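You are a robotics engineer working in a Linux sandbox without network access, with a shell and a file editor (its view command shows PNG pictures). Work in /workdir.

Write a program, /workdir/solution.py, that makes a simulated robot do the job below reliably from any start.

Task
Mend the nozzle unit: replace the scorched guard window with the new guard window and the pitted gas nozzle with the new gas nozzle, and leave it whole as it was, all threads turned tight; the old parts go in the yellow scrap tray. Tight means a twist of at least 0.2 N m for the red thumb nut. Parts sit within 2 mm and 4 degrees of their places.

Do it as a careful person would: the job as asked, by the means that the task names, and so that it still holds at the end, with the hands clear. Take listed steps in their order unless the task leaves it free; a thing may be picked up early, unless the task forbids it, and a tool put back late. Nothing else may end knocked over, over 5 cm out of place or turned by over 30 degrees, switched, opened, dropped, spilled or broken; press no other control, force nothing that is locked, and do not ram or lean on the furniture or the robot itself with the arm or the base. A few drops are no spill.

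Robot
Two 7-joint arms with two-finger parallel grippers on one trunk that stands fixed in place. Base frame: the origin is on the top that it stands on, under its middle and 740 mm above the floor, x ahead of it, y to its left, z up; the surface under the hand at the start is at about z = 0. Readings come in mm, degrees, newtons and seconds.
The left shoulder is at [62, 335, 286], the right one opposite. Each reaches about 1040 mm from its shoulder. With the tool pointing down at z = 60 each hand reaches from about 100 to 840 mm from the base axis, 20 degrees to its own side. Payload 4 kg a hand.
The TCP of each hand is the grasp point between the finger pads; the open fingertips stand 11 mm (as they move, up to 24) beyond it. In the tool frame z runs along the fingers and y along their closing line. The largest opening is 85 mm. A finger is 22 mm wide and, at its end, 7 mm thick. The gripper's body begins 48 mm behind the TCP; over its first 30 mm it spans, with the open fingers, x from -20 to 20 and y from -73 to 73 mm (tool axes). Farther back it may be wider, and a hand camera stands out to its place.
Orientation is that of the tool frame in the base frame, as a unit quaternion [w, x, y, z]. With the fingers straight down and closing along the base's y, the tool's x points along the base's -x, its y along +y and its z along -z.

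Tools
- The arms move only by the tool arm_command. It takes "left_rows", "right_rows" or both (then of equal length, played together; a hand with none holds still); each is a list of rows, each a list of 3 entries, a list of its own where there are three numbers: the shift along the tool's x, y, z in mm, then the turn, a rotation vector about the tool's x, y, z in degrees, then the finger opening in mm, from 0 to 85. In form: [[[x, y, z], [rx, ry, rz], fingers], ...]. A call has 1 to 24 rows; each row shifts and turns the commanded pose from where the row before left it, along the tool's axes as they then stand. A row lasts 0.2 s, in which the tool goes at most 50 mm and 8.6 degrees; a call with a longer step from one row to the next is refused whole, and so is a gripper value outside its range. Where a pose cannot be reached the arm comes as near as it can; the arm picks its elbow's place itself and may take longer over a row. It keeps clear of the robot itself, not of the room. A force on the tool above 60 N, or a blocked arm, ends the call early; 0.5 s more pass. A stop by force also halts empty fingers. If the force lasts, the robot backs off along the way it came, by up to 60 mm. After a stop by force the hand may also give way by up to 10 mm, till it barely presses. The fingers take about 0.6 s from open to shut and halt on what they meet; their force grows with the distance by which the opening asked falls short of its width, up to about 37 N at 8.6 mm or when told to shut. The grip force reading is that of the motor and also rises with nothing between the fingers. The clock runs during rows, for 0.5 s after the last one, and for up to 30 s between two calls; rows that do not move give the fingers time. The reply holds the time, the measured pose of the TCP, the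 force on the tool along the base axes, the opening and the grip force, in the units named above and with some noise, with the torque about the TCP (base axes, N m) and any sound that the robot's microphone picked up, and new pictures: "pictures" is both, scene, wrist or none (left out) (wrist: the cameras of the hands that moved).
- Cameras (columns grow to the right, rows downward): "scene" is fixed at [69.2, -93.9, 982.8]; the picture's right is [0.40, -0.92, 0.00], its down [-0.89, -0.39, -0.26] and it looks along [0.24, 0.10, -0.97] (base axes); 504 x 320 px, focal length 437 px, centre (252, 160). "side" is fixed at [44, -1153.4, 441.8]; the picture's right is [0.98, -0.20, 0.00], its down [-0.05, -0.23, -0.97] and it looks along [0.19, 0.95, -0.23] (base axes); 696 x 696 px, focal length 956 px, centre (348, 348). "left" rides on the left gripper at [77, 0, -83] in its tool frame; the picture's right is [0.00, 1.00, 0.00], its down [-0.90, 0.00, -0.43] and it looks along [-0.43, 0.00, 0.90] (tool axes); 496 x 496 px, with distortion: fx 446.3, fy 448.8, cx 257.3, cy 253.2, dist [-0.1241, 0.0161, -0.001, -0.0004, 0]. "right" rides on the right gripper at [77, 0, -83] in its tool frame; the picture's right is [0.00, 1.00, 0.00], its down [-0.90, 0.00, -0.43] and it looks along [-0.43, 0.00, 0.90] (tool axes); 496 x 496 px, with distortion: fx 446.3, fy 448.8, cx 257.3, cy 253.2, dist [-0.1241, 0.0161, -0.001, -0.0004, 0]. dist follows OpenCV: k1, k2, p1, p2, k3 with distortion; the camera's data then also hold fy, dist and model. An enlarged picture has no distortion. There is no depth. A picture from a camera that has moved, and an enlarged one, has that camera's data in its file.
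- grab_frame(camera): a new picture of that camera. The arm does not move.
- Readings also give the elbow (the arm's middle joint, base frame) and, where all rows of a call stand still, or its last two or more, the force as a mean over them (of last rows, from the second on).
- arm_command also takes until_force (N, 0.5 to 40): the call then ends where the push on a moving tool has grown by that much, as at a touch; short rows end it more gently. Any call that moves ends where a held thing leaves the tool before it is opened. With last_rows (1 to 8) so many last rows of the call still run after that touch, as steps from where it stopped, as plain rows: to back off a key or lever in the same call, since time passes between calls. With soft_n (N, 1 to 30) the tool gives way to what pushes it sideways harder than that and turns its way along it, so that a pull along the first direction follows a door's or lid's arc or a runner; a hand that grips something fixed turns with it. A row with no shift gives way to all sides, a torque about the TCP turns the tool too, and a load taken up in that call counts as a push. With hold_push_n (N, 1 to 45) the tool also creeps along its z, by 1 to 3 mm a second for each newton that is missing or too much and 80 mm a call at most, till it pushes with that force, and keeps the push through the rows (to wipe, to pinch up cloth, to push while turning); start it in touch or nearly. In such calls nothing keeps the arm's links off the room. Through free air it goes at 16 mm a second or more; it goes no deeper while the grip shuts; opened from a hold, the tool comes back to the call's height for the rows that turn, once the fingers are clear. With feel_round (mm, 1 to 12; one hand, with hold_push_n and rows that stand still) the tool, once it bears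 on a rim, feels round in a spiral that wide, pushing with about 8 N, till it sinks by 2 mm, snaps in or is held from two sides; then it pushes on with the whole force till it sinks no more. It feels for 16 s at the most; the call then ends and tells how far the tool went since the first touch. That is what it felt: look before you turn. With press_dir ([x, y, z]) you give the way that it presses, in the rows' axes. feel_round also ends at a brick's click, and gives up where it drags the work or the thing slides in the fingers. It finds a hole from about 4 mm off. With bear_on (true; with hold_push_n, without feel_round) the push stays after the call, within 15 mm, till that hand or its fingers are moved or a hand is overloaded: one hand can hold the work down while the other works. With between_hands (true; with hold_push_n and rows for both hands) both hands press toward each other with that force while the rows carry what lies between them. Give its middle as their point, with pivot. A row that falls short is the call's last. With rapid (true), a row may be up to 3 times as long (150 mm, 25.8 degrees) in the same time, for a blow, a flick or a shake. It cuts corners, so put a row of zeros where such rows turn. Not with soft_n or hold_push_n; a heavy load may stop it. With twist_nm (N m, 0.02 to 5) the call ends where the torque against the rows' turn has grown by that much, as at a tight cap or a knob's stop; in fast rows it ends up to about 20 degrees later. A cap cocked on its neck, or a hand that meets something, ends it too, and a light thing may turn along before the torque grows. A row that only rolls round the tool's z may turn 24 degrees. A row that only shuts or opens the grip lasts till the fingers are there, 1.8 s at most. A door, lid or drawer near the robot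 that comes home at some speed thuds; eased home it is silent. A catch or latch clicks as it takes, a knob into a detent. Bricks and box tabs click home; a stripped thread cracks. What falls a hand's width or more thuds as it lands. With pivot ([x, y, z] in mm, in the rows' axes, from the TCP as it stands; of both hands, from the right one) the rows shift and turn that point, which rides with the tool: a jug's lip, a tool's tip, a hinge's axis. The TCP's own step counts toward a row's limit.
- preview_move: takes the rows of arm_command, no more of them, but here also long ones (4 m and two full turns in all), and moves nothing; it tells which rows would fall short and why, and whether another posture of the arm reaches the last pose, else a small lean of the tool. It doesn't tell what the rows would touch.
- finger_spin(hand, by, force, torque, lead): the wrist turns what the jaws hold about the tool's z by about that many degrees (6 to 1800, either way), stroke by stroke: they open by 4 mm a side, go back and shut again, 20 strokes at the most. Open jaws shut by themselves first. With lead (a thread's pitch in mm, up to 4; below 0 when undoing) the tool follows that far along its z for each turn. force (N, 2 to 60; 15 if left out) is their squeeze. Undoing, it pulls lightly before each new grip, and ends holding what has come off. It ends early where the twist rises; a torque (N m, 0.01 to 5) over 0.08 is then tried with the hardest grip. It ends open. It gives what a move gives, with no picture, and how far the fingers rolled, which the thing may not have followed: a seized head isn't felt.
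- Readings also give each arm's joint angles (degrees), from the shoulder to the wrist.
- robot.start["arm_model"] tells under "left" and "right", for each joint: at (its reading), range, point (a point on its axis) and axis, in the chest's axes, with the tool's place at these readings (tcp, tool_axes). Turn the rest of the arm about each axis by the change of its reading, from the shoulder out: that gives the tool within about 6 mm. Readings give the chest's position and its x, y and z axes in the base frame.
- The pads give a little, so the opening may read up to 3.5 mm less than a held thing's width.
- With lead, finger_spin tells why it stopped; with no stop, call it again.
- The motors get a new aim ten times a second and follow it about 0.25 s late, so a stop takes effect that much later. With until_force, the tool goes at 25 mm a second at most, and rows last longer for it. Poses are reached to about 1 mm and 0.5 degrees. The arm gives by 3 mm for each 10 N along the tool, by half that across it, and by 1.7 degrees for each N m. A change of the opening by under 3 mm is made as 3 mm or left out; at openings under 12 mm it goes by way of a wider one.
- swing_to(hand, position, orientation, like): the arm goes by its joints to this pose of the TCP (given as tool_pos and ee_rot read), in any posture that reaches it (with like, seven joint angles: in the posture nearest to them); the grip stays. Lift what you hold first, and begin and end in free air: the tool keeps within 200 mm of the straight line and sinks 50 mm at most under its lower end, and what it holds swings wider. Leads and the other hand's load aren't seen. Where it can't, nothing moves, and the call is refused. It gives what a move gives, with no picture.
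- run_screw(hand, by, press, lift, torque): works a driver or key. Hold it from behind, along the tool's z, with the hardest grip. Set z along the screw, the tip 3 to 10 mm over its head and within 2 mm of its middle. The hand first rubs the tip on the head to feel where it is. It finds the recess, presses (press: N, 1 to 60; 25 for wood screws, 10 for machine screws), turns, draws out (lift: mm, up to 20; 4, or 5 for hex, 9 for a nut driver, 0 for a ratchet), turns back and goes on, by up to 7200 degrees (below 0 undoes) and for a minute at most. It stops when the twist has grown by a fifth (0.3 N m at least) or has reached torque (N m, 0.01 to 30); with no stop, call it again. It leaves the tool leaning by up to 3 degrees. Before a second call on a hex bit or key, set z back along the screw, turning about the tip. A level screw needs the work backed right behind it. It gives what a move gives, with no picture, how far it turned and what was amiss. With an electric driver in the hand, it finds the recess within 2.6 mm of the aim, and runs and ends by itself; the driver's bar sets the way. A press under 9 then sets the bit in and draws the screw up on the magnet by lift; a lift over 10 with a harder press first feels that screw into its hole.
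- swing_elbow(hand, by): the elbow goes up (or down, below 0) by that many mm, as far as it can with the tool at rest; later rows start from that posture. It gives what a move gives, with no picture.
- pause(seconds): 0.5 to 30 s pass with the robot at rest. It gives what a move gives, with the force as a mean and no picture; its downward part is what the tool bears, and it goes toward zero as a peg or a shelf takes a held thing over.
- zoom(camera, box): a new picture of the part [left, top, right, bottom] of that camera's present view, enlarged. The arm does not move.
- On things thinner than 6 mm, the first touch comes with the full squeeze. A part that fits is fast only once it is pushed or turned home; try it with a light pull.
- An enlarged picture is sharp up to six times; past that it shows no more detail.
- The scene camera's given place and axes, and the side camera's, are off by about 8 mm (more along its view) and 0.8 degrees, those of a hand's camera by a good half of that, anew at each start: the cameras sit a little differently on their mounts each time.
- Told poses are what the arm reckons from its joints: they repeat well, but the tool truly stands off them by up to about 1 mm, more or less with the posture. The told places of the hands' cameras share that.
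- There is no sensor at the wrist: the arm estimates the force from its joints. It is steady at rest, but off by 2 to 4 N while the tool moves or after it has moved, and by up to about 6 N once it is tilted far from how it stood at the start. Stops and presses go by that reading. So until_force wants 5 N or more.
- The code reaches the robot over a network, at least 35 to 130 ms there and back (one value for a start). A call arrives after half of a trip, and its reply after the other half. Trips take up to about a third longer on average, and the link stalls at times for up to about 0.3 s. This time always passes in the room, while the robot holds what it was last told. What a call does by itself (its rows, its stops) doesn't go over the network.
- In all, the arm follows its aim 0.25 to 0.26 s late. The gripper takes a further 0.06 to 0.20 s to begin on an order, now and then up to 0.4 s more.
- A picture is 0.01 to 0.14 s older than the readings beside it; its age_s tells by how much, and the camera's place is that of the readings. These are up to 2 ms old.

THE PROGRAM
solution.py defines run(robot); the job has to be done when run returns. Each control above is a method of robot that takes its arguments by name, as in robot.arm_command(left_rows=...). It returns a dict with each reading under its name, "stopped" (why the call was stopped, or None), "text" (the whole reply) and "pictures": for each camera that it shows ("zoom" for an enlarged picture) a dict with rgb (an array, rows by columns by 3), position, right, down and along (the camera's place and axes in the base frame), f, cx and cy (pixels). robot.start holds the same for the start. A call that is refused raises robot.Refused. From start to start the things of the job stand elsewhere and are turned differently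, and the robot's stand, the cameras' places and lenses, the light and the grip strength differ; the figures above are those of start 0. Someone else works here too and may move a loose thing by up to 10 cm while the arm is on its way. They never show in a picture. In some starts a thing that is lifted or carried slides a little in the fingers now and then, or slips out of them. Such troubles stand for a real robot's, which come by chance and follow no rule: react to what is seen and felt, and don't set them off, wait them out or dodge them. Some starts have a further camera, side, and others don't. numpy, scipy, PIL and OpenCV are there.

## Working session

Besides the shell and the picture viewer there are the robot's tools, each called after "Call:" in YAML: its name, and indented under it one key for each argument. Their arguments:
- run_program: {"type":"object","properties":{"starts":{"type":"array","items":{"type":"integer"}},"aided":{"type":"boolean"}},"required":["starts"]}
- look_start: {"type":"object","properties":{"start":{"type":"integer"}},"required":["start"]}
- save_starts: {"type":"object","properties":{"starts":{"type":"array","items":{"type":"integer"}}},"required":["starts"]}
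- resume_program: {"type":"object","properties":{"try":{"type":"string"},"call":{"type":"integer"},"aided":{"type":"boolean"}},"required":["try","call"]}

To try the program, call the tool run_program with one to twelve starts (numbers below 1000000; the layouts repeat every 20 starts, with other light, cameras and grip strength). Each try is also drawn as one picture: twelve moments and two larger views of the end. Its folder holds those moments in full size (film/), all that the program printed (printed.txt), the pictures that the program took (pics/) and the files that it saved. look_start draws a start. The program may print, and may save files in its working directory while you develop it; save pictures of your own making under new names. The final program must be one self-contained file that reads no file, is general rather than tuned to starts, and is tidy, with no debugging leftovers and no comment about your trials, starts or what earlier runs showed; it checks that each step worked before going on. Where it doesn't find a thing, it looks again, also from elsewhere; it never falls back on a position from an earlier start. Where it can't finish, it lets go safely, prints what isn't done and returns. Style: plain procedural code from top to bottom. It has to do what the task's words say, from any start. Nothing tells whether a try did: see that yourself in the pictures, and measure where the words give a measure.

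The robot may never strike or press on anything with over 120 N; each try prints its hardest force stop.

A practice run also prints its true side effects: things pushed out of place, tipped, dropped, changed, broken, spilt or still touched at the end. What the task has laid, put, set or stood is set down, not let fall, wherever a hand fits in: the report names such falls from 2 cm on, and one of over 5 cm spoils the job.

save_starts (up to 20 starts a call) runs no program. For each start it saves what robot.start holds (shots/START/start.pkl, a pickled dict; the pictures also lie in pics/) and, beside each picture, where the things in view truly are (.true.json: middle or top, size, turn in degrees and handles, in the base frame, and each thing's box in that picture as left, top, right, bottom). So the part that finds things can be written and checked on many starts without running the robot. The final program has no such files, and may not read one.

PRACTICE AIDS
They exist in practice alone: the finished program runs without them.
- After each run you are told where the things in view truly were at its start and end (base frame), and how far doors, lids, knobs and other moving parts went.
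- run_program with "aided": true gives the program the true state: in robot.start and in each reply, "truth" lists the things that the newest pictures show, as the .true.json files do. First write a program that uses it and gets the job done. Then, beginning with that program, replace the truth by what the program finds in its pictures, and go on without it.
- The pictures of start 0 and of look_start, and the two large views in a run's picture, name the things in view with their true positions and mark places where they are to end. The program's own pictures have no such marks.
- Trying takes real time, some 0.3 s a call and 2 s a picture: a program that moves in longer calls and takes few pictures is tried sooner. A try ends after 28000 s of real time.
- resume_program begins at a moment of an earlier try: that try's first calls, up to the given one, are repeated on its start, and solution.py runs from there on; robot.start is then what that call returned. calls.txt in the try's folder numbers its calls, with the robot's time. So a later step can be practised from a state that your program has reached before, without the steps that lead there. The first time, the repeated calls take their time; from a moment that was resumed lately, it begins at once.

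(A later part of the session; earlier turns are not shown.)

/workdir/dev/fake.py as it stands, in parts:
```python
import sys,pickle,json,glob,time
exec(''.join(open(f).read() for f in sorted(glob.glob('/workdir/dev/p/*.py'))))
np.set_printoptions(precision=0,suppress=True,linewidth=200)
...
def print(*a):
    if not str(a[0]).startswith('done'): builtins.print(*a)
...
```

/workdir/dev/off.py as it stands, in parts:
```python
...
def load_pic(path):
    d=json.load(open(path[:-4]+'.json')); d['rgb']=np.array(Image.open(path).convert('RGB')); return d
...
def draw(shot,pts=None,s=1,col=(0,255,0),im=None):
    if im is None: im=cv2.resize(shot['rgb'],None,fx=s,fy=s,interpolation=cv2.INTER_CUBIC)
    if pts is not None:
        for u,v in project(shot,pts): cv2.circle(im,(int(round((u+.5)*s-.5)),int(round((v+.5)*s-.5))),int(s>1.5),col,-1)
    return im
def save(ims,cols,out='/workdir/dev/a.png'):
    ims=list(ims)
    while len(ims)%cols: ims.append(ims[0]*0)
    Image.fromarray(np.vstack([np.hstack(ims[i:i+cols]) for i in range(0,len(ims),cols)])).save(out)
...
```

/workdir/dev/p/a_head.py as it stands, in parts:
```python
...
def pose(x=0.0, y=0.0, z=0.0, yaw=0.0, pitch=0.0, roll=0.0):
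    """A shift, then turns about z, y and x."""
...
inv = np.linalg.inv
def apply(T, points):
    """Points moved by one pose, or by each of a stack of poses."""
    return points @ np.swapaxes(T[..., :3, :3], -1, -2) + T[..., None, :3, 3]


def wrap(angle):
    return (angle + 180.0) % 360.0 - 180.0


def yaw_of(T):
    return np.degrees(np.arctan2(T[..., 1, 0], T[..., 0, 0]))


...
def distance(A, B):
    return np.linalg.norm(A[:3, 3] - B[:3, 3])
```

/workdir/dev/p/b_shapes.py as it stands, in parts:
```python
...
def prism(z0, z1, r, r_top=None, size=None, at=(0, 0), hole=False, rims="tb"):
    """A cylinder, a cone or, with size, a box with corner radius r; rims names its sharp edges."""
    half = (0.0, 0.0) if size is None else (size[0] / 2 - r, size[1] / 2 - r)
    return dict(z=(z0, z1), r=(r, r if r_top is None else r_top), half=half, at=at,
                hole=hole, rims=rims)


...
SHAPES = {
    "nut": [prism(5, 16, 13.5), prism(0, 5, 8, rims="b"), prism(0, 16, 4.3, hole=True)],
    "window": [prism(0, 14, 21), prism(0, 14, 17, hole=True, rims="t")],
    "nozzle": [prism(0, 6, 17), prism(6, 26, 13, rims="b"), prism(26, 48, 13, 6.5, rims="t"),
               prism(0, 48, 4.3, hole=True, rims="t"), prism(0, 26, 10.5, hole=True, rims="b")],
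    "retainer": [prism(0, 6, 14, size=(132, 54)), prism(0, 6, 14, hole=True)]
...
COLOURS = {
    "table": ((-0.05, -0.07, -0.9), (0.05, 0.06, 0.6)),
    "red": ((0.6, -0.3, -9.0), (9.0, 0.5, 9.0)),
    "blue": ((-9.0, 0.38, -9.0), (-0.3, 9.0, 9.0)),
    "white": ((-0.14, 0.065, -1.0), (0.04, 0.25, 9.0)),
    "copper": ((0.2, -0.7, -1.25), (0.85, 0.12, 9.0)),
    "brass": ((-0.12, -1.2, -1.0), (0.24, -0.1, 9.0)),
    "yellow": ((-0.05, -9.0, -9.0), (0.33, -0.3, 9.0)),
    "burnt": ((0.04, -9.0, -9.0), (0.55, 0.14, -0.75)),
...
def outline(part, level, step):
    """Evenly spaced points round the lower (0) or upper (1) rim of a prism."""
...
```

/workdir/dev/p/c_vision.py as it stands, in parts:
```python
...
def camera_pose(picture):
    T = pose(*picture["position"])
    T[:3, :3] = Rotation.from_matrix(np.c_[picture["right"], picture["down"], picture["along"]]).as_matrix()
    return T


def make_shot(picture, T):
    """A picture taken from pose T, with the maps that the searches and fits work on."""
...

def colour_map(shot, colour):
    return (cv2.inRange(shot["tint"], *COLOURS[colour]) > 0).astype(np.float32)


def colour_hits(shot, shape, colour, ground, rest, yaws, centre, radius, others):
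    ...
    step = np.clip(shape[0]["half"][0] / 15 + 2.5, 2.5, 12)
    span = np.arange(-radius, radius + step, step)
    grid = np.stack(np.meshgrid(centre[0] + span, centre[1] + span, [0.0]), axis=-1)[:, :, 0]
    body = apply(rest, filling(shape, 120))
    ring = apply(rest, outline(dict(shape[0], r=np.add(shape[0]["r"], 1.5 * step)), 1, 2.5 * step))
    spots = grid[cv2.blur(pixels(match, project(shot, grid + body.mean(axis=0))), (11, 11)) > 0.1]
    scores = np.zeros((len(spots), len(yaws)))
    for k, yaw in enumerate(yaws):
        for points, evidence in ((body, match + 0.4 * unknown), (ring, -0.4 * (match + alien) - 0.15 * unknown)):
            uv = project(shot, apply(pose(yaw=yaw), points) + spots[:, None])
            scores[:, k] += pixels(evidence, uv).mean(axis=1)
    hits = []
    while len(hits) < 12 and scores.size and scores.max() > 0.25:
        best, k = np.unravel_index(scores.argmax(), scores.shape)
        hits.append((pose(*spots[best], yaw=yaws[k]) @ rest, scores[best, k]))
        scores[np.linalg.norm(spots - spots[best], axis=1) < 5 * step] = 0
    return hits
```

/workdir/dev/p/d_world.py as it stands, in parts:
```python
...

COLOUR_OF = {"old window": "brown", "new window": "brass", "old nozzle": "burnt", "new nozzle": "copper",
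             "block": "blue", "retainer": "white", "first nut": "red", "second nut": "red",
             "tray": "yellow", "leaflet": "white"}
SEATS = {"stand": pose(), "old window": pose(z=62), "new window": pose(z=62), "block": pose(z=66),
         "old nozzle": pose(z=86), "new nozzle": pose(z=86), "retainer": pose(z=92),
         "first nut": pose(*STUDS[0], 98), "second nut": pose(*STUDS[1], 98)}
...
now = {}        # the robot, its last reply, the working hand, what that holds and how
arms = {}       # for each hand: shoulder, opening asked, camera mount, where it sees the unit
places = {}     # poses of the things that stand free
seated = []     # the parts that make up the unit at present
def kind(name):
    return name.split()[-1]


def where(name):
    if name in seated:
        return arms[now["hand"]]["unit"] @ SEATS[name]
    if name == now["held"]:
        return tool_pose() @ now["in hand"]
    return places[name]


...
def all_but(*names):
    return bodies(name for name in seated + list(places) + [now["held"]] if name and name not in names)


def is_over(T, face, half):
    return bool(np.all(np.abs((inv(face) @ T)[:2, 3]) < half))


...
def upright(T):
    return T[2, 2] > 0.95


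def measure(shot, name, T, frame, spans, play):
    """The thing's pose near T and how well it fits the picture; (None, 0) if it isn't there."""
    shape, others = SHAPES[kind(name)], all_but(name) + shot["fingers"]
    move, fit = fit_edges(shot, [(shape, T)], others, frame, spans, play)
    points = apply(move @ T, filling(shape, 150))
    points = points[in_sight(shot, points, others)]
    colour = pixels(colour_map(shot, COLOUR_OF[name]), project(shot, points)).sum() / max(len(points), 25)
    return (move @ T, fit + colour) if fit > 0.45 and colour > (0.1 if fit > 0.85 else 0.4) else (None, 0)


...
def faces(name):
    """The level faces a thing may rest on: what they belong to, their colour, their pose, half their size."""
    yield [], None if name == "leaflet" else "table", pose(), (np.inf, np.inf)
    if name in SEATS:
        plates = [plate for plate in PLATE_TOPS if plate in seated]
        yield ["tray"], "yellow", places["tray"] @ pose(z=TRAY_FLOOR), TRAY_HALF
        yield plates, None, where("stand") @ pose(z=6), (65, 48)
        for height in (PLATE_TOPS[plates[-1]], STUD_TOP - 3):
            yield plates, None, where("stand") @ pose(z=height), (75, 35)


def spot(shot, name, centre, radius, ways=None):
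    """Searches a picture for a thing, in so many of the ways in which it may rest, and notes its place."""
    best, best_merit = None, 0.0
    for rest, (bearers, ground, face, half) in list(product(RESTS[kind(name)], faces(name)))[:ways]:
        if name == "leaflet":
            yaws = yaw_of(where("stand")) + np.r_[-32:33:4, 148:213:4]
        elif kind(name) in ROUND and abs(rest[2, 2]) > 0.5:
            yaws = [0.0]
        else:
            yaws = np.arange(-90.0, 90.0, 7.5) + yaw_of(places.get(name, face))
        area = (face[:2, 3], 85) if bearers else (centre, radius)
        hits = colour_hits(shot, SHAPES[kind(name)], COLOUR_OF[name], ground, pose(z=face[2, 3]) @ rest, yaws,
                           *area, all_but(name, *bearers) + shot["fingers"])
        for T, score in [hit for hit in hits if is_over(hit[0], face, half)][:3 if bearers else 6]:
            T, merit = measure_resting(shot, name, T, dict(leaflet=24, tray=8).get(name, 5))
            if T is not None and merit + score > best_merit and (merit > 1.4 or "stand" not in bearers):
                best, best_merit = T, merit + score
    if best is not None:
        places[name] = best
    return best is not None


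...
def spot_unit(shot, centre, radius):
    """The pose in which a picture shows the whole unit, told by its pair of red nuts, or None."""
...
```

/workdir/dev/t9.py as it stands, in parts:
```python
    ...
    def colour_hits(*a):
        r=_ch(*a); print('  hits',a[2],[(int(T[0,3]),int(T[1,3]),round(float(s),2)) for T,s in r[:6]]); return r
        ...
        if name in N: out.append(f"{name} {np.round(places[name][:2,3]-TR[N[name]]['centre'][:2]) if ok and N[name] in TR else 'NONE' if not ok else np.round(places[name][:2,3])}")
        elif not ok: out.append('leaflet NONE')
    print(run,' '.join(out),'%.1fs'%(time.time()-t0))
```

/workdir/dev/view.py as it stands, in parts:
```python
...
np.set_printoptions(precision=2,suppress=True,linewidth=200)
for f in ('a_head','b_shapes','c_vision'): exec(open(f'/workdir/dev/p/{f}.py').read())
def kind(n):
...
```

View /workdir/dev/a.png

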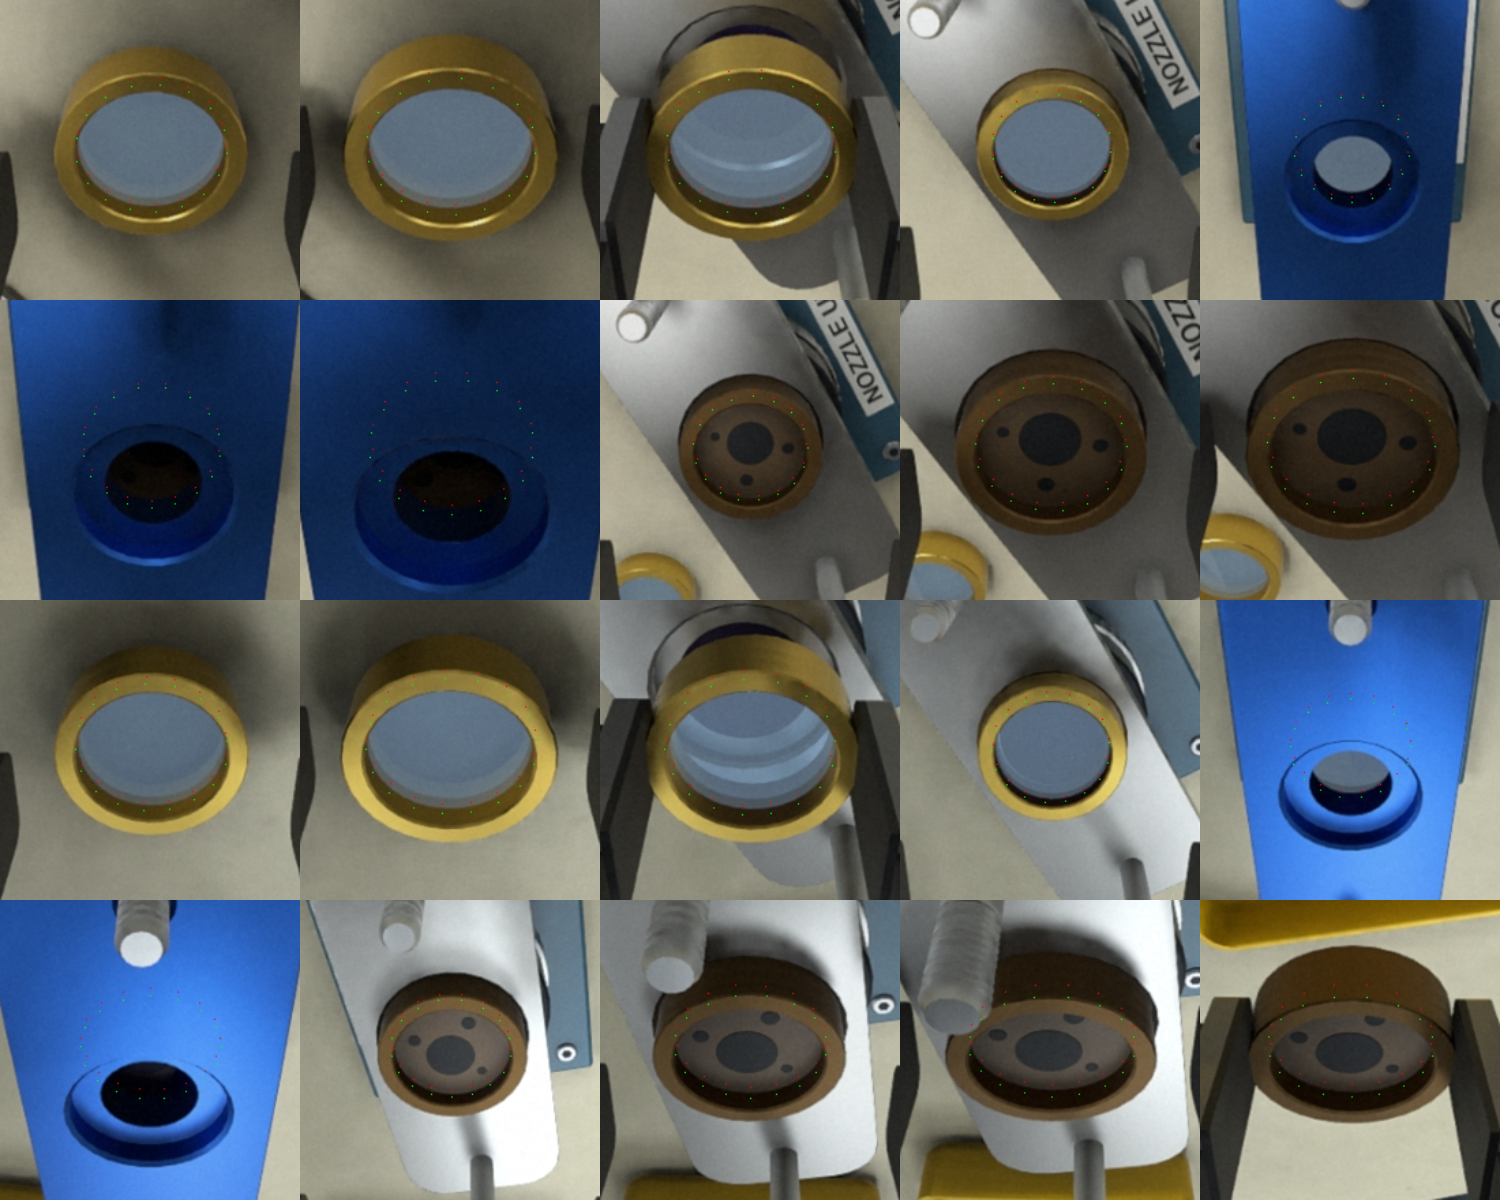

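```bash
cd /workdir; cat > dev/ed.py <<'E'
def sub(path, old, new):
    path='/workdir/dev/p/'+dict(A='a_head',B='b_shapes',C='c_vision',D='d_world',E='e_motion',F='f_job')[path]+'.py'
    s=open(path).read(); assert s.count(old)==1,(path,old[:70],s.count(old)); open(path,'w').write(s.replace(old,new))
E
python3 - <<'E'
exec(open('/workdir/dev/ed.py').read())
sub('B','prism(0, 14, 17, hole=True, rims="t")],','prism(0, 4.5, 17, hole=True, rims="b"), prism(9.5, 14, 17, hole=True, rims="t")],')
sub('B','''    "yellow": (''','''    "glass": ((-0.27, 0.17, -0.7), (-0.1, 0.35, 0.0)),
    "yellow": (''')
sub('C','''def colour_map(shot, colour):
    return (cv2.inRange(shot["tint"], *COLOURS[colour]) > 0).astype(np.float32)''','''def colour_map(shot, colours):
    """1 where the picture has one of the named colours, else 0."""
    return np.any([cv2.inRange(shot["tint"], *COLOURS[colour]) for colour in colours.split()], axis=0).astype(np.float32)''')
sub('C','(ring, -0.4 * (match + alien) - 0.15 * unknown)','(ring, -0.3 * match - 0.5 * alien - 0.15 * unknown)')
sub('D','"new window": "brass",','"new window": "brass glass",')
sub('D','None if name == "leaflet" else "table"','"table" if name in SEATS else None')
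E
python3 dev/t9.py 009 010 006 005; V="010_start14 010_start16 010_start6 010_start7" python3 dev/t9.py 010 | grep -A3 -E "brass"
```

```text
009_start0 tray [-3.  1.] new window [ 1. -2.] new nozzle [ 1. -2.] 1.7s
009_start1 tray [-1.  5.] new window [-4.  3.] new nozzle [-7.  0.] 1.5s
009_start2 tray [-5.  1.] new window [ 515. -611.] new nozzle [-2. -3.] 1.7s
009_start3 tray [736. -88.] new window [ 2. -2.] new nozzle [ 1. -1.] 1.5s
010_start10 tray [-4.  8.] new window [-2. -3.] new nozzle [-1. -3.] 1.3s
010_start11 tray [-0.  1.] new window [-3.  0.] new nozzle [-6. -1.] 1.5s
010_start12 tray [-7.  1.] new window [-1. -0.] new nozzle [-1. -0.] 1.4s
010_start13 tray [-9.  5.] new window [-1. -1.] new nozzle [-3.  3.] 1.5s
010_start14 tray [ 5. -5.] new window [-5.  4.] new nozzle [-3. -3.] 1.2s
010_start16 tray [-1.  2.] new window [ 0. -2.] new nozzle [-3. -6.] 1.3s
010_start4 tray [-7.  4.] new window [-1. -1.] new nozzle [ 0. -0.] 1.4s
010_start5 tray [-1. -0.] new window [-2. -2.] new nozzle [-3. -4.] 1.4s
010_start6 tray [0. 3.] new window [583. 128.] new nozzle [-3. -1.] 1.5s
010_start7 tray [-1. -1.] new window [484. 378.] new nozzle [-2.  1.] 1.8s
010_start8 tray [-5.  4.] new window [-2. -3.] new nozzle [-2. -4.] 1.4s
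010_start9 tray [ 220. -171.] new window [ 350. -133.] new nozzle NONE 1.6s
  hits brass glass [(797, -462, 0.52), (260, 297, 0.45), (805, -472, 0.44), (737, -490, 0.4), (805, -452, 0.4), (737, -307, 0.4)]
      new window None 0.00 raw 0.42
      new window <258.0 297.0 -0.0|0.0 -0.0 -0.0> 1.60 raw 0.94
      new window None 0.00 raw 0.00
--
  hits brass glass [(117, -2, 0.38), (130, -2, 0.33), (252, -342, 0.32), (290, -472, 0.28), (262, -350, 0.26), (297, -462, 0.25)]
      new window <120.4 -3.0 -0.0|-0.0 -0.0 0.0> 1.36 raw 1.00
      new window <120.6 -3.0 -0.0|-0.0 -0.0 0.0> 1.35 raw 1.00
      new window None 0.00 raw 0.40
--
  hits brass glass [(787, -485, 0.48), (840, 162, 0.48), (810, 82, 0.46), (252, 32, 0.43), (265, 35, 0.42), (782, -585, 0.4)]
      new window <780.8 -479.3 -0.0|-0.0 -0.0 -0.0> 1.47 raw 0.54
      new window <839.5 162.5 -0.0|0.0 -0.0 0.0> 1.54 raw 0.55
      new window <810.8 79.6 0.0|0.0 -0.0 0.0> 1.54 raw 0.58
--
  hits brass glass [(677, 255, 0.44), (670, 245, 0.41), (675, 275, 0.4), (672, 292, 0.4), (667, 325, 0.4), (665, 342, 0.4)]
      new window <675.4 254.1 -0.0|-0.0 -0.0 -0.0> 1.62 raw 0.62
      new window <673.0 244.7 0.0|-0.0 0.0 -0.0> 1.49 raw 0.49
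      new window <675.3 273.7 -0.0|-0.0 0.0 0.0> 1.63 raw 0.63
```

```bash
cd /workdir; python3 - <<'E'
exec(open('/workdir/dev/ed.py').read())
sub('D','''        area = (face[:2, 3], 85) if bearers else (centre, radius)
        hits = colour_hits(shot, SHAPES[kind(name)], COLOUR_OF[name], ground, pose(z=face[2, 3]) @ rest, yaws,
                           *area, all_but(name, *bearers) + shot["fingers"])
''','''        looks = SHAPES[kind(name)], COLOUR_OF[name], ground
        if name == "new window" and upright(rest):
            looks = SHAPES["pane"], "glass", "brass table"
        area = (face[:2, 3], 85) if bearers else (centre, radius)
        hits = colour_hits(shot, *looks, pose(z=face[2, 3]) @ rest, yaws, *area,
                           all_but(name, *bearers) + shot["fingers"])
''')
sub('B','''    "nozzle": [prism(0, 6, 17)''','''    "pane": [prism(5, 12, 16)],
    "nozzle": [prism(0, 6, 17)''')
E
python3 dev/t9.py 009 010 ; V="010_start9 010_start6 010_start7" python3 dev/t9.py 010 | grep  -E "hits|^010|nozzle|tray <"
```

```text
009_start0 tray [-3.  1.] new window [ 1. -2.] new nozzle [ 1. -2.] 1.5s
009_start1 tray [-1.  5.] new window [-8.  0.] new nozzle [-7.  0.] 1.3s
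009_start2 tray [-5.  1.] new window [ 1. -1.] new nozzle [-2. -3.] 1.6s
009_start3 tray [736. -88.] new window [ 2. -2.] new nozzle [ 1. -1.] 1.4s
010_start10 tray [-4.  8.] new window [-2. -3.] new nozzle [-1. -3.] 1.4s
010_start11 tray [-0.  1.] new window [-3. -0.] new nozzle [-6. -1.] 1.7s
010_start12 tray [-7.  1.] new window [-5. -0.] new nozzle [-1. -0.] 1.5s
010_start13 tray [-9.  5.] new window [-3. -2.] new nozzle [-3.  3.] 1.6s
010_start14 tray [ 5. -5.] new window [-5.  4.] new nozzle [-3. -3.] 1.1s
010_start16 tray [-1.  2.] new window [-2.  2.] new nozzle [-3. -6.] 1.3s
010_start4 tray [-7.  4.] new window [-3. -4.] new nozzle [ 0. -0.] 1.3s
010_start5 tray [-1. -0.] new window [-2. -2.] new nozzle [-3. -4.] 1.5s
010_start6 tray [0. 3.] new window [-2. -1.] new nozzle [-3. -1.] 1.2s
010_start7 tray [-1. -1.] new window [-1. -1.] new nozzle [-2.  1.] 1.7s
010_start8 tray [-5.  4.] new window [-5. -6.] new nozzle [-2. -4.] 1.2s
010_start9 tray [ 220. -171.] new window [-2. -1.] new nozzle NONE 1.4s
  hits red [(347, -115, 0.93), (347, -12, 0.9), (605, -150, 0.48), (617, -150, 0.32), (337, -5, 0.28), (337, -107, 0.27)]
  hits white [(575, -178, 0.71), (59, -430, 0.57), (515, -178, 0.56), (599, -118, 0.56), (647, -166, 0.55), (467, -142, 0.51)]
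  hits yellow [(317, -295, 0.94), (351, -295, 0.61), (310, -328, 0.6), (317, -261, 0.59), (284, -295, 0.5), (344, -335, 0.45)]
      tray <316.0 -289.6 -0.0|-93.9 -0.0 -0.0> 1.95 raw 0.98
      tray <338.8 -291.4 -0.0|85.3 -0.0 0.0> 1.36 raw 0.50
      tray <312.4 -324.0 -0.0|84.2 0.0 -0.0> 1.23 raw 0.46
      tray <316.7 -270.6 -0.0|-93.1 0.0 0.0> 1.45 raw 0.67
      tray <293.2 -288.2 0.0|-93.1 -0.0 -0.0> 1.34 raw 0.58
  hits glass [(250, 32, 0.51)]
  hits copper [(340, 125, 0.68), (330, 117, 0.49), (327, 130, 0.28)]
      new nozzle <339.9 126.1 -0.0|-0.0 -0.0 -0.0> 1.78 raw 0.88
      new nozzle <339.2 125.9 0.0|-0.0 0.0 -0.0> 1.77 raw 0.86
      new nozzle <339.3 126.2 0.0|0.0 -0.0 -0.0> 1.78 raw 0.87
010_start6 tray [0. 3.] new window [-2. -1.] new nozzle [-3. -1.] 1.5s
  hits red [(175, 90, 0.9), (175, -17, 0.88), (347, 135, 0.35), (165, 100, 0.27), (360, 132, 0.26)]
  hits white [(377, 114, 0.82), (353, 186, 0.65), (77, 390, 0.57), (269, 78, 0.56), (317, 126, 0.55), (509, 150, 0.53)]
  hits yellow [(254, -275, 0.98), (268, -309, 0.61), (234, -248, 0.6), (227, -295, 0.55), (288, -275, 0.48), (301, -309, 0.44)]
      tray <250.7 -277.8 -0.0|-57.4 0.0 0.0> 1.99 raw 0.99
      tray <266.3 -301.8 -0.0|-57.3 -0.0 0.0> 1.34 raw 0.49
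      tray <235.8 -255.7 0.0|-57.8 0.0 0.0> 1.39 raw 0.64
      tray <234.1 -288.5 0.0|-57.3 -0.0 -0.0> 1.39 raw 0.57
  hits glass [(532, -40, 0.39), (187, -127, 0.34), (535, -5, 0.29)]
  hits copper [(175, 260, 0.76), (167, 250, 0.53), (162, 262, 0.25)]
      new nozzle <174.7 260.5 -0.0|-0.0 0.0 0.0> 1.75 raw 0.88
      new nozzle <174.2 260.2 0.0|-0.0 0.0 0.0> 1.81 raw 0.90
      new nozzle <174.2 260.5 0.0|-0.0 0.0 0.0> 1.80 raw 0.90
010_start7 tray [-1. -1.] new window [-1. -1.] new nozzle [-2.  1.] 1.7s
  hits red [(282, 187, 0.83), (282, 82, 0.6), (510, 220, 0.32), (275, 197, 0.27), (522, 220, 0.26)]
  hits white [(525, 190, 0.84), (537, 250, 0.64), (57, 430, 0.64), (585, 190, 0.59), (57, 490, 0.58), (537, 130, 0.58)]
  hits yellow [(220, -175, 0.97), (220, -142, 0.6), (220, -209, 0.6), (254, -175, 0.55), (187, -182, 0.52), (254, -209, 0.41)]
      tray <219.8 -170.8 -0.0|-88.5 -0.0 -0.0> 1.98 raw 1.00
      tray <219.4 -150.1 -0.0|-88.7 0.0 -0.0> 1.46 raw 0.67
      tray <220.3 -204.4 -0.0|-88.4 -0.0 -0.0> 1.38 raw 0.54
      tray <242.8 -170.9 -0.0|86.5 0.0 -0.0> 1.35 raw 0.54
      tray <197.5 -174.3 0.0|-77.7 -0.0 -0.0> 1.23 raw 0.48
  hits glass [(382, 107, 0.34)]
  hits copper [(200, 125, 0.39)]
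      new nozzle None 0.00 raw 0.75
010_start9 tray [ 220. -171.] new window [-2. -1.] new nozzle NONE 1.4s
```

```bash
cd /workdir; python3 - <<'E'
exec(open('/workdir/dev/ed.py').read())
sub('D','"glass", "brass table"','"glass", None')
sub('D','''    return (move @ T, fit + colour) if fit > 0.45 and colour > (0.1 if fit > 0.85 else 0.4) else (None, 0)''',
'''    there = fit > 0.45 and colour > np.interp(fit, (0.6, 0.85), (0.4, 0.1))
    return (move @ T, fit + colour) if there else (None, 0)''')
E
python3 dev/t9.py 009 010 | cut -c1-90; V="010_start9 010_start6 010_start7 010_start14 010_start16 009_start2" python3 dev/t9.py 009 010 | grep  -E "hits glass|new window [<N]"
cat > dev/t11.py <<'E'
# all 20 start pictures (arms not parked)
exec(open('/workdir/dev/off.py').read())
N={"new window": "new guard window","new nozzle": "new gas nozzle","tray":"yellow scrap tray"}
for i in (15,17,18,19):
    TR={}
    for g in sorted(glob.glob(f'/workdir/shots/{i}/pics/*.true.json')):
        for t in json.load(open(g))['things']:
            if 'centre' in t: TR[t['name']]=t
    p=load_pic(f'/workdir/shots/{i}/pics/000_scene.png'); shot=make_shot(p,camera_pose(p)); places.clear(); seated.clear(); now.update(hand='right',held=None)
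    t=TR['nozzle retainer']; arms['right']=dict(unit=pose(*t['centre'][:2],yaw=t['yaw'])); tu=t['centre'][:2]
    seated.extend(["stand", "old window", "block", "old nozzle", "retainer", "first nut", "second nut"]); out=[]
    for name in ("leaflet", "tray", "new window", "new nozzle"):
        if name=='new window' and 'tray' not in places: places['tray']=pose(900,900)
        ok=spot(shot,name,tu,360 if name=='leaflet' else 520,1)
        out.append(f"{name} {np.round(places[name][:2,3]-TR[N[name]]['centre'][:2]) if ok and N.get(name) in TR else ok}")
    print(i,out)
E
python3 dev/t11.py
```

```text
009_start0 tray [-3.  1.] new window [ 1. -2.] new nozzle [ 1. -2.] 1.8s
009_start1 tray [-1.  5.] new window [-8.  0.] new nozzle [-7.  0.] 1.4s
009_start2 tray [-5.  1.] new window [ 1. -1.] new nozzle [-2. -3.] 1.9s
009_start3 tray [736. -88.] new window [ 2. -2.] new nozzle [ 1. -1.] 1.5s
010_start10 tray [-4.  8.] new window [-3. -4.] new nozzle [-1. -3.] 1.3s
010_start11 tray [-0.  1.] new window [-6.  2.] new nozzle [-6. -1.] 1.6s
010_start12 tray [-7.  1.] new window [-1. -0.] new nozzle [-1. -0.] 1.5s
010_start13 tray [-9.  5.] new window [-1. -2.] new nozzle [-3.  3.] 1.5s
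010_start14 tray [ 5. -5.] new window [-5. -1.] new nozzle [-3. -3.] 1.3s
010_start16 tray [-1.  2.] new window [ 0. -2.] new nozzle [-3. -6.] 1.7s
010_start4 tray [-7.  4.] new window [-1. -2.] new nozzle [ 0. -0.] 1.5s
010_start5 tray [-1. -0.] new window [-2. -1.] new nozzle [-3. -4.] 2.1s
010_start6 tray [0. 3.] new window [-2. -1.] new nozzle [-3. -1.] 1.8s
010_start7 tray [-1. -1.] new window [340.  84.] new nozzle [-2.  1.] 2.1s
010_start8 tray [-5.  4.] new window [-5. -6.] new nozzle [-2. -4.] 2.2s
010_start9 tray [ 220. -171.] new window [-2. -1.] new nozzle [-1. -3.] 2.4s
  hits glass [(150, 262, 0.55), (160, 270, 0.37)]
      new window <154.4 265.0 0.0|-0.0 0.0 -0.0> 1.69 raw 0.95
      new window <154.5 265.3 -0.0|-0.0 -0.0 -0.0> 1.67 raw 0.95
  hits glass [(257, 292, 0.57), (265, 302, 0.38), (250, 302, 0.34)]
      new window <258.1 292.2 0.0|-0.0 -0.0 0.0> 1.61 raw 0.95
      new window <258.1 297.2 -0.0|0.0 -0.0 -0.0> 1.59 raw 0.92
      new window <257.1 295.6 -0.0|0.0 -0.0 -0.0> 1.54 raw 0.88
  hits glass [(115, -5, 0.54), (-182, -580, 0.49), (-177, -610, 0.44), (-180, -592, 0.39), (127, -7, 0.38), (122, 5, 0.29)]
      new window <120.3 -3.0 0.0|-0.0 -0.0 0.0> 1.36 raw 1.00
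      new window None 0.00 raw 0.29
      new window None 0.00 raw 0.32
      new window None 0.00 raw 0.30
      new window <120.5 -3.1 -0.0|-0.0 -0.0 0.0> 1.36 raw 1.00
      new window <120.4 -2.9 -0.0|0.0 -0.0 0.0> 1.37 raw 1.00
  hits glass [(250, 30, 0.54), (260, 37, 0.41), (-92, -530, 0.34), (-95, -517, 0.34), (-117, -577, 0.33), (37, -10, 0.29)]
      new window <254.2 32.9 0.0|-0.0 0.0 -0.0> 1.52 raw 0.91
      new window <254.8 33.2 -0.0|-0.0 -0.0 -0.0> 1.47 raw 0.86
      new window None 0.00 raw 0.27
      new window None 0.00 raw 0.26
      new window None 0.00 raw 0.20
      new window None 0.00 raw 0.46
  hits glass [(532, -40, 0.81), (312, 245, 0.69), (537, -2, 0.69), (185, -127, 0.56), (310, 282, 0.55), (535, -27, 0.5)]
      new window <531.1 -40.1 -0.0|0.0 -0.0 0.0> 1.27 raw 0.70
      new window <310.6 247.4 -0.0|0.0 0.0 0.0> 1.15 raw 0.83
      new window <531.9 -6.3 -0.0|0.0 -0.0 -0.0> 1.30 raw 0.78
      new window <190.2 -124.5 0.0|0.0 -0.0 -0.0> 1.37 raw 1.00
      new window <315.3 279.7 0.0|-0.0 0.0 0.0> 1.11 raw 0.87
      new window <530.4 -28.5 -0.0|0.0 -0.0 0.0> 1.29 raw 0.70
  hits glass [(382, 107, 0.42), (390, 117, 0.29)]
      new window <384.0 107.4 -0.0|0.0 -0.0 -0.0> 1.40 raw 0.92
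      new window <386.7 110.9 -0.0|0.0 -0.0 0.0> 1.47 raw 0.91
15 ['leaflet True', 'tray [-10. -18.]', 'new window [ -9. -26.]', 'new nozzle [ -6. -21.]']
17 ['leaflet True', 'tray [ 8. 11.]', 'new window [-2.  3.]', 'new nozzle [6. 7.]']
18 ['leaflet True', 'tray [11. 10.]', 'new window [9. 3.]', 'new nozzle [13.  2.]']
19 ['leaflet True', 'tray [-13.   7.]', 'new window [-19.  -4.]', 'new nozzle [-21.  -2.]']
```

```bash
cd /workdir; cat > dev/t12.py <<'E'
import os; os.environ['V']=''
import sys; sys.argv=['','none']
exec(open('/workdir/dev/t9.py').read())
p=load_pic('/workdir/runs/010_start7/pics/012_scene.png'); shot=make_shot(p,camera_pose(p)); shot['rgb']=p['rgb']; now.update(hand='right',held=None)
U=spot_unit(shot,(400,0),500); arms['right']=dict(unit=pose(*U[:2,3],yaw=yaw_of(U))); seated.extend(["stand", "old window", "block", "old nozzle", "retainer", "first nut", "second nut"])
spot(shot,'leaflet',U[:2,3],360,1)
im=draw(shot,apply(places['leaflet'],outline(SHAPES['leaflet'][0],1,10)),s=2)
draw(shot,np.array([[532,-40,8.],[312,245,8],[185,-127,8]]),s=2,col=(255,0,0),im=im)
m=cv2.resize(colour_map(shot,'glass')*255,None,fx=2,fy=2).astype(np.uint8)
save([im,np.dstack([m]*3)],1)
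E
python3 dev/t12.py
```

```text
(no output)
```

View /workdir/dev/a.png

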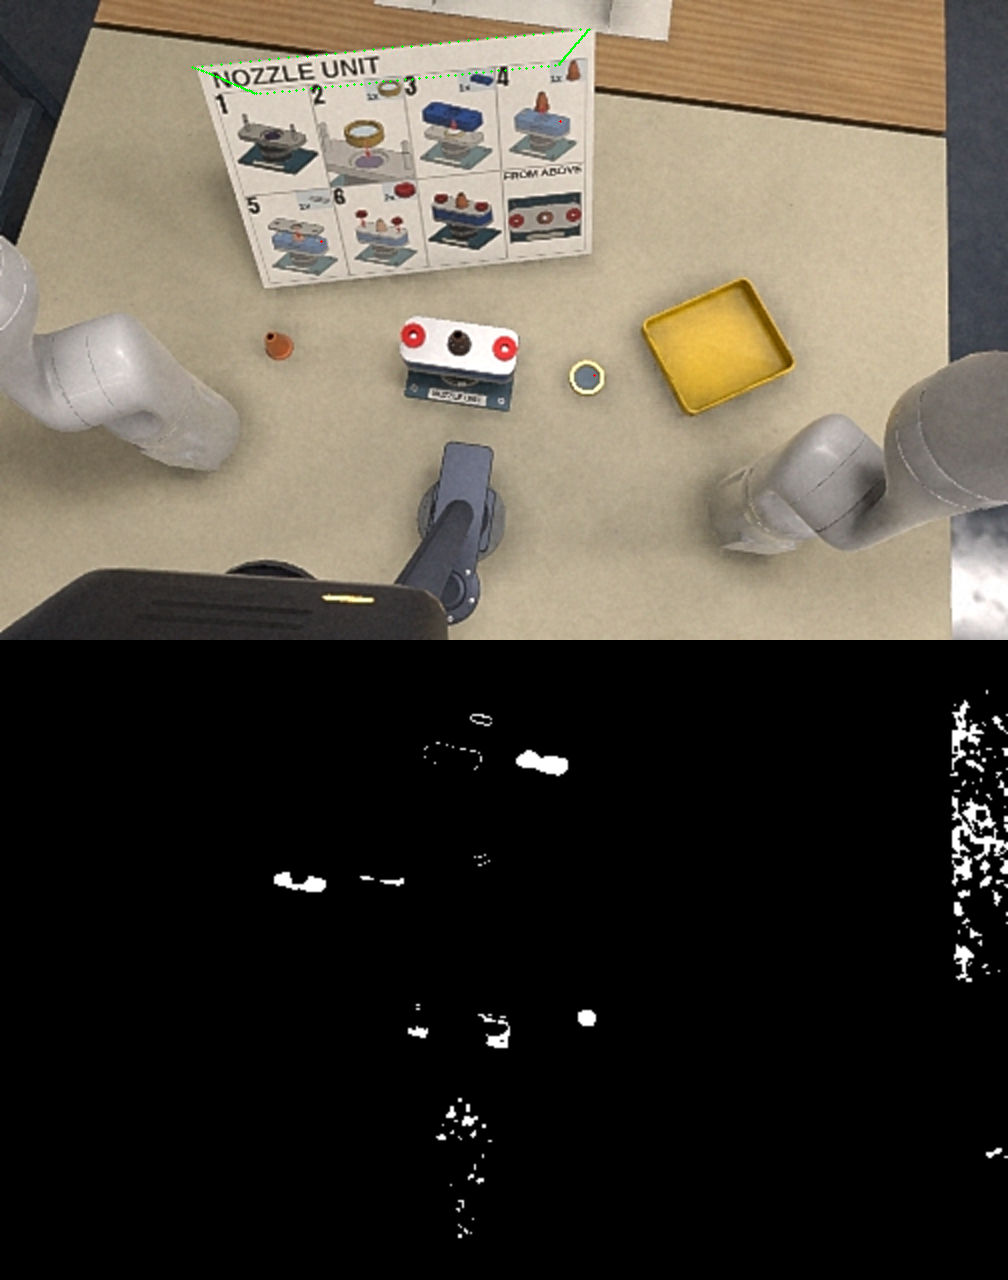

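```bash
cd /workdir; python3 - <<'E'
exec(open('/workdir/dev/ed.py').read())
sub('D','''        for T, score in [hit for hit in hits if is_over(hit[0], face, half)][:3 if bearers else 6]:
''','''        if name == "leaflet":
            hits = [(T, score) for T, score in hits if (inv(T) @ where("stand"))[2, 3] > 0]
        for T, score in [hit for hit in hits if is_over(hit[0], face, half)][:3 if bearers else 6]:
''')
s=open('dev/t9.py').read()
s=s.replace("        elif not ok: out.append('leaflet NONE')","""        elif not ok: out.append('leaflet NONE')
        elif 'nozzle unit leaflet' in TR:
            t=TR['nozzle unit leaflet']; L=pose(*t['centre'][:2],yaw=t['yaw'])@pose(0,-29.5,132.5,roll=63); out.append('L %.0f %.0f'%(distance(L,places[name]),wrap(yaw_of(L)-yaw_of(places[name]))))""")
open('dev/t9.py','w').write(s)
E
python3 dev/t9.py 009 010 | cut -c1-100
```

```text
009_start0 L 5 0 tray [-3.  1.] new window [ 1. -2.] new nozzle [ 1. -2.] 1.5s
009_start1 L 6 -0 tray [-1.  5.] new window [-8.  0.] new nozzle [-7.  0.] 1.4s
009_start2 L 6 3 tray [-5.  1.] new window [ 1. -1.] new nozzle [-2. -3.] 1.7s
009_start3 L 6 0 tray [736. -88.] new window [ 2. -2.] new nozzle [ 1. -1.] 1.5s
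010_start10 L 6 -0 tray [-4.  8.] new window [-3. -4.] new nozzle [-1. -3.] 1.2s
010_start11 L 4 -1 tray [-0.  1.] new window [-6.  2.] new nozzle [-6. -1.] 1.5s
010_start12 L 3 1 tray [-7.  1.] new window [-1. -0.] new nozzle [-1. -0.] 1.2s
010_start13 L 3 1 tray [-9.  5.] new window [-1. -2.] new nozzle [-3.  3.] 1.3s
010_start14 L 7 -1 tray [ 5. -5.] new window [-5. -1.] new nozzle [-3. -3.] 1.1s
010_start16 L 2 -0 tray [-1.  2.] new window [ 0. -2.] new nozzle [-3. -6.] 1.3s
010_start4 L 12 1 tray [-7.  4.] new window [-1. -2.] new nozzle [ 0. -0.] 1.3s
010_start5 L 3 -1 tray [-1. -0.] new window [-2. -1.] new nozzle [-3. -4.] 1.3s
010_start6 L 3 -2 tray [0. 3.] new window [-2. -1.] new nozzle [-3. -1.] 1.3s
010_start7 L 21 0 tray [-1. -1.] new window [-1. -1.] new nozzle [-2.  1.] 1.7s
010_start8 L 23 -0 tray [-5.  4.] new window [-5. -6.] new nozzle [-2. -4.] 1.3s
010_start9 L 20 -0 tray [ 220. -171.] new window [-2. -1.] new nozzle [-1. -3.] 1.4s
```

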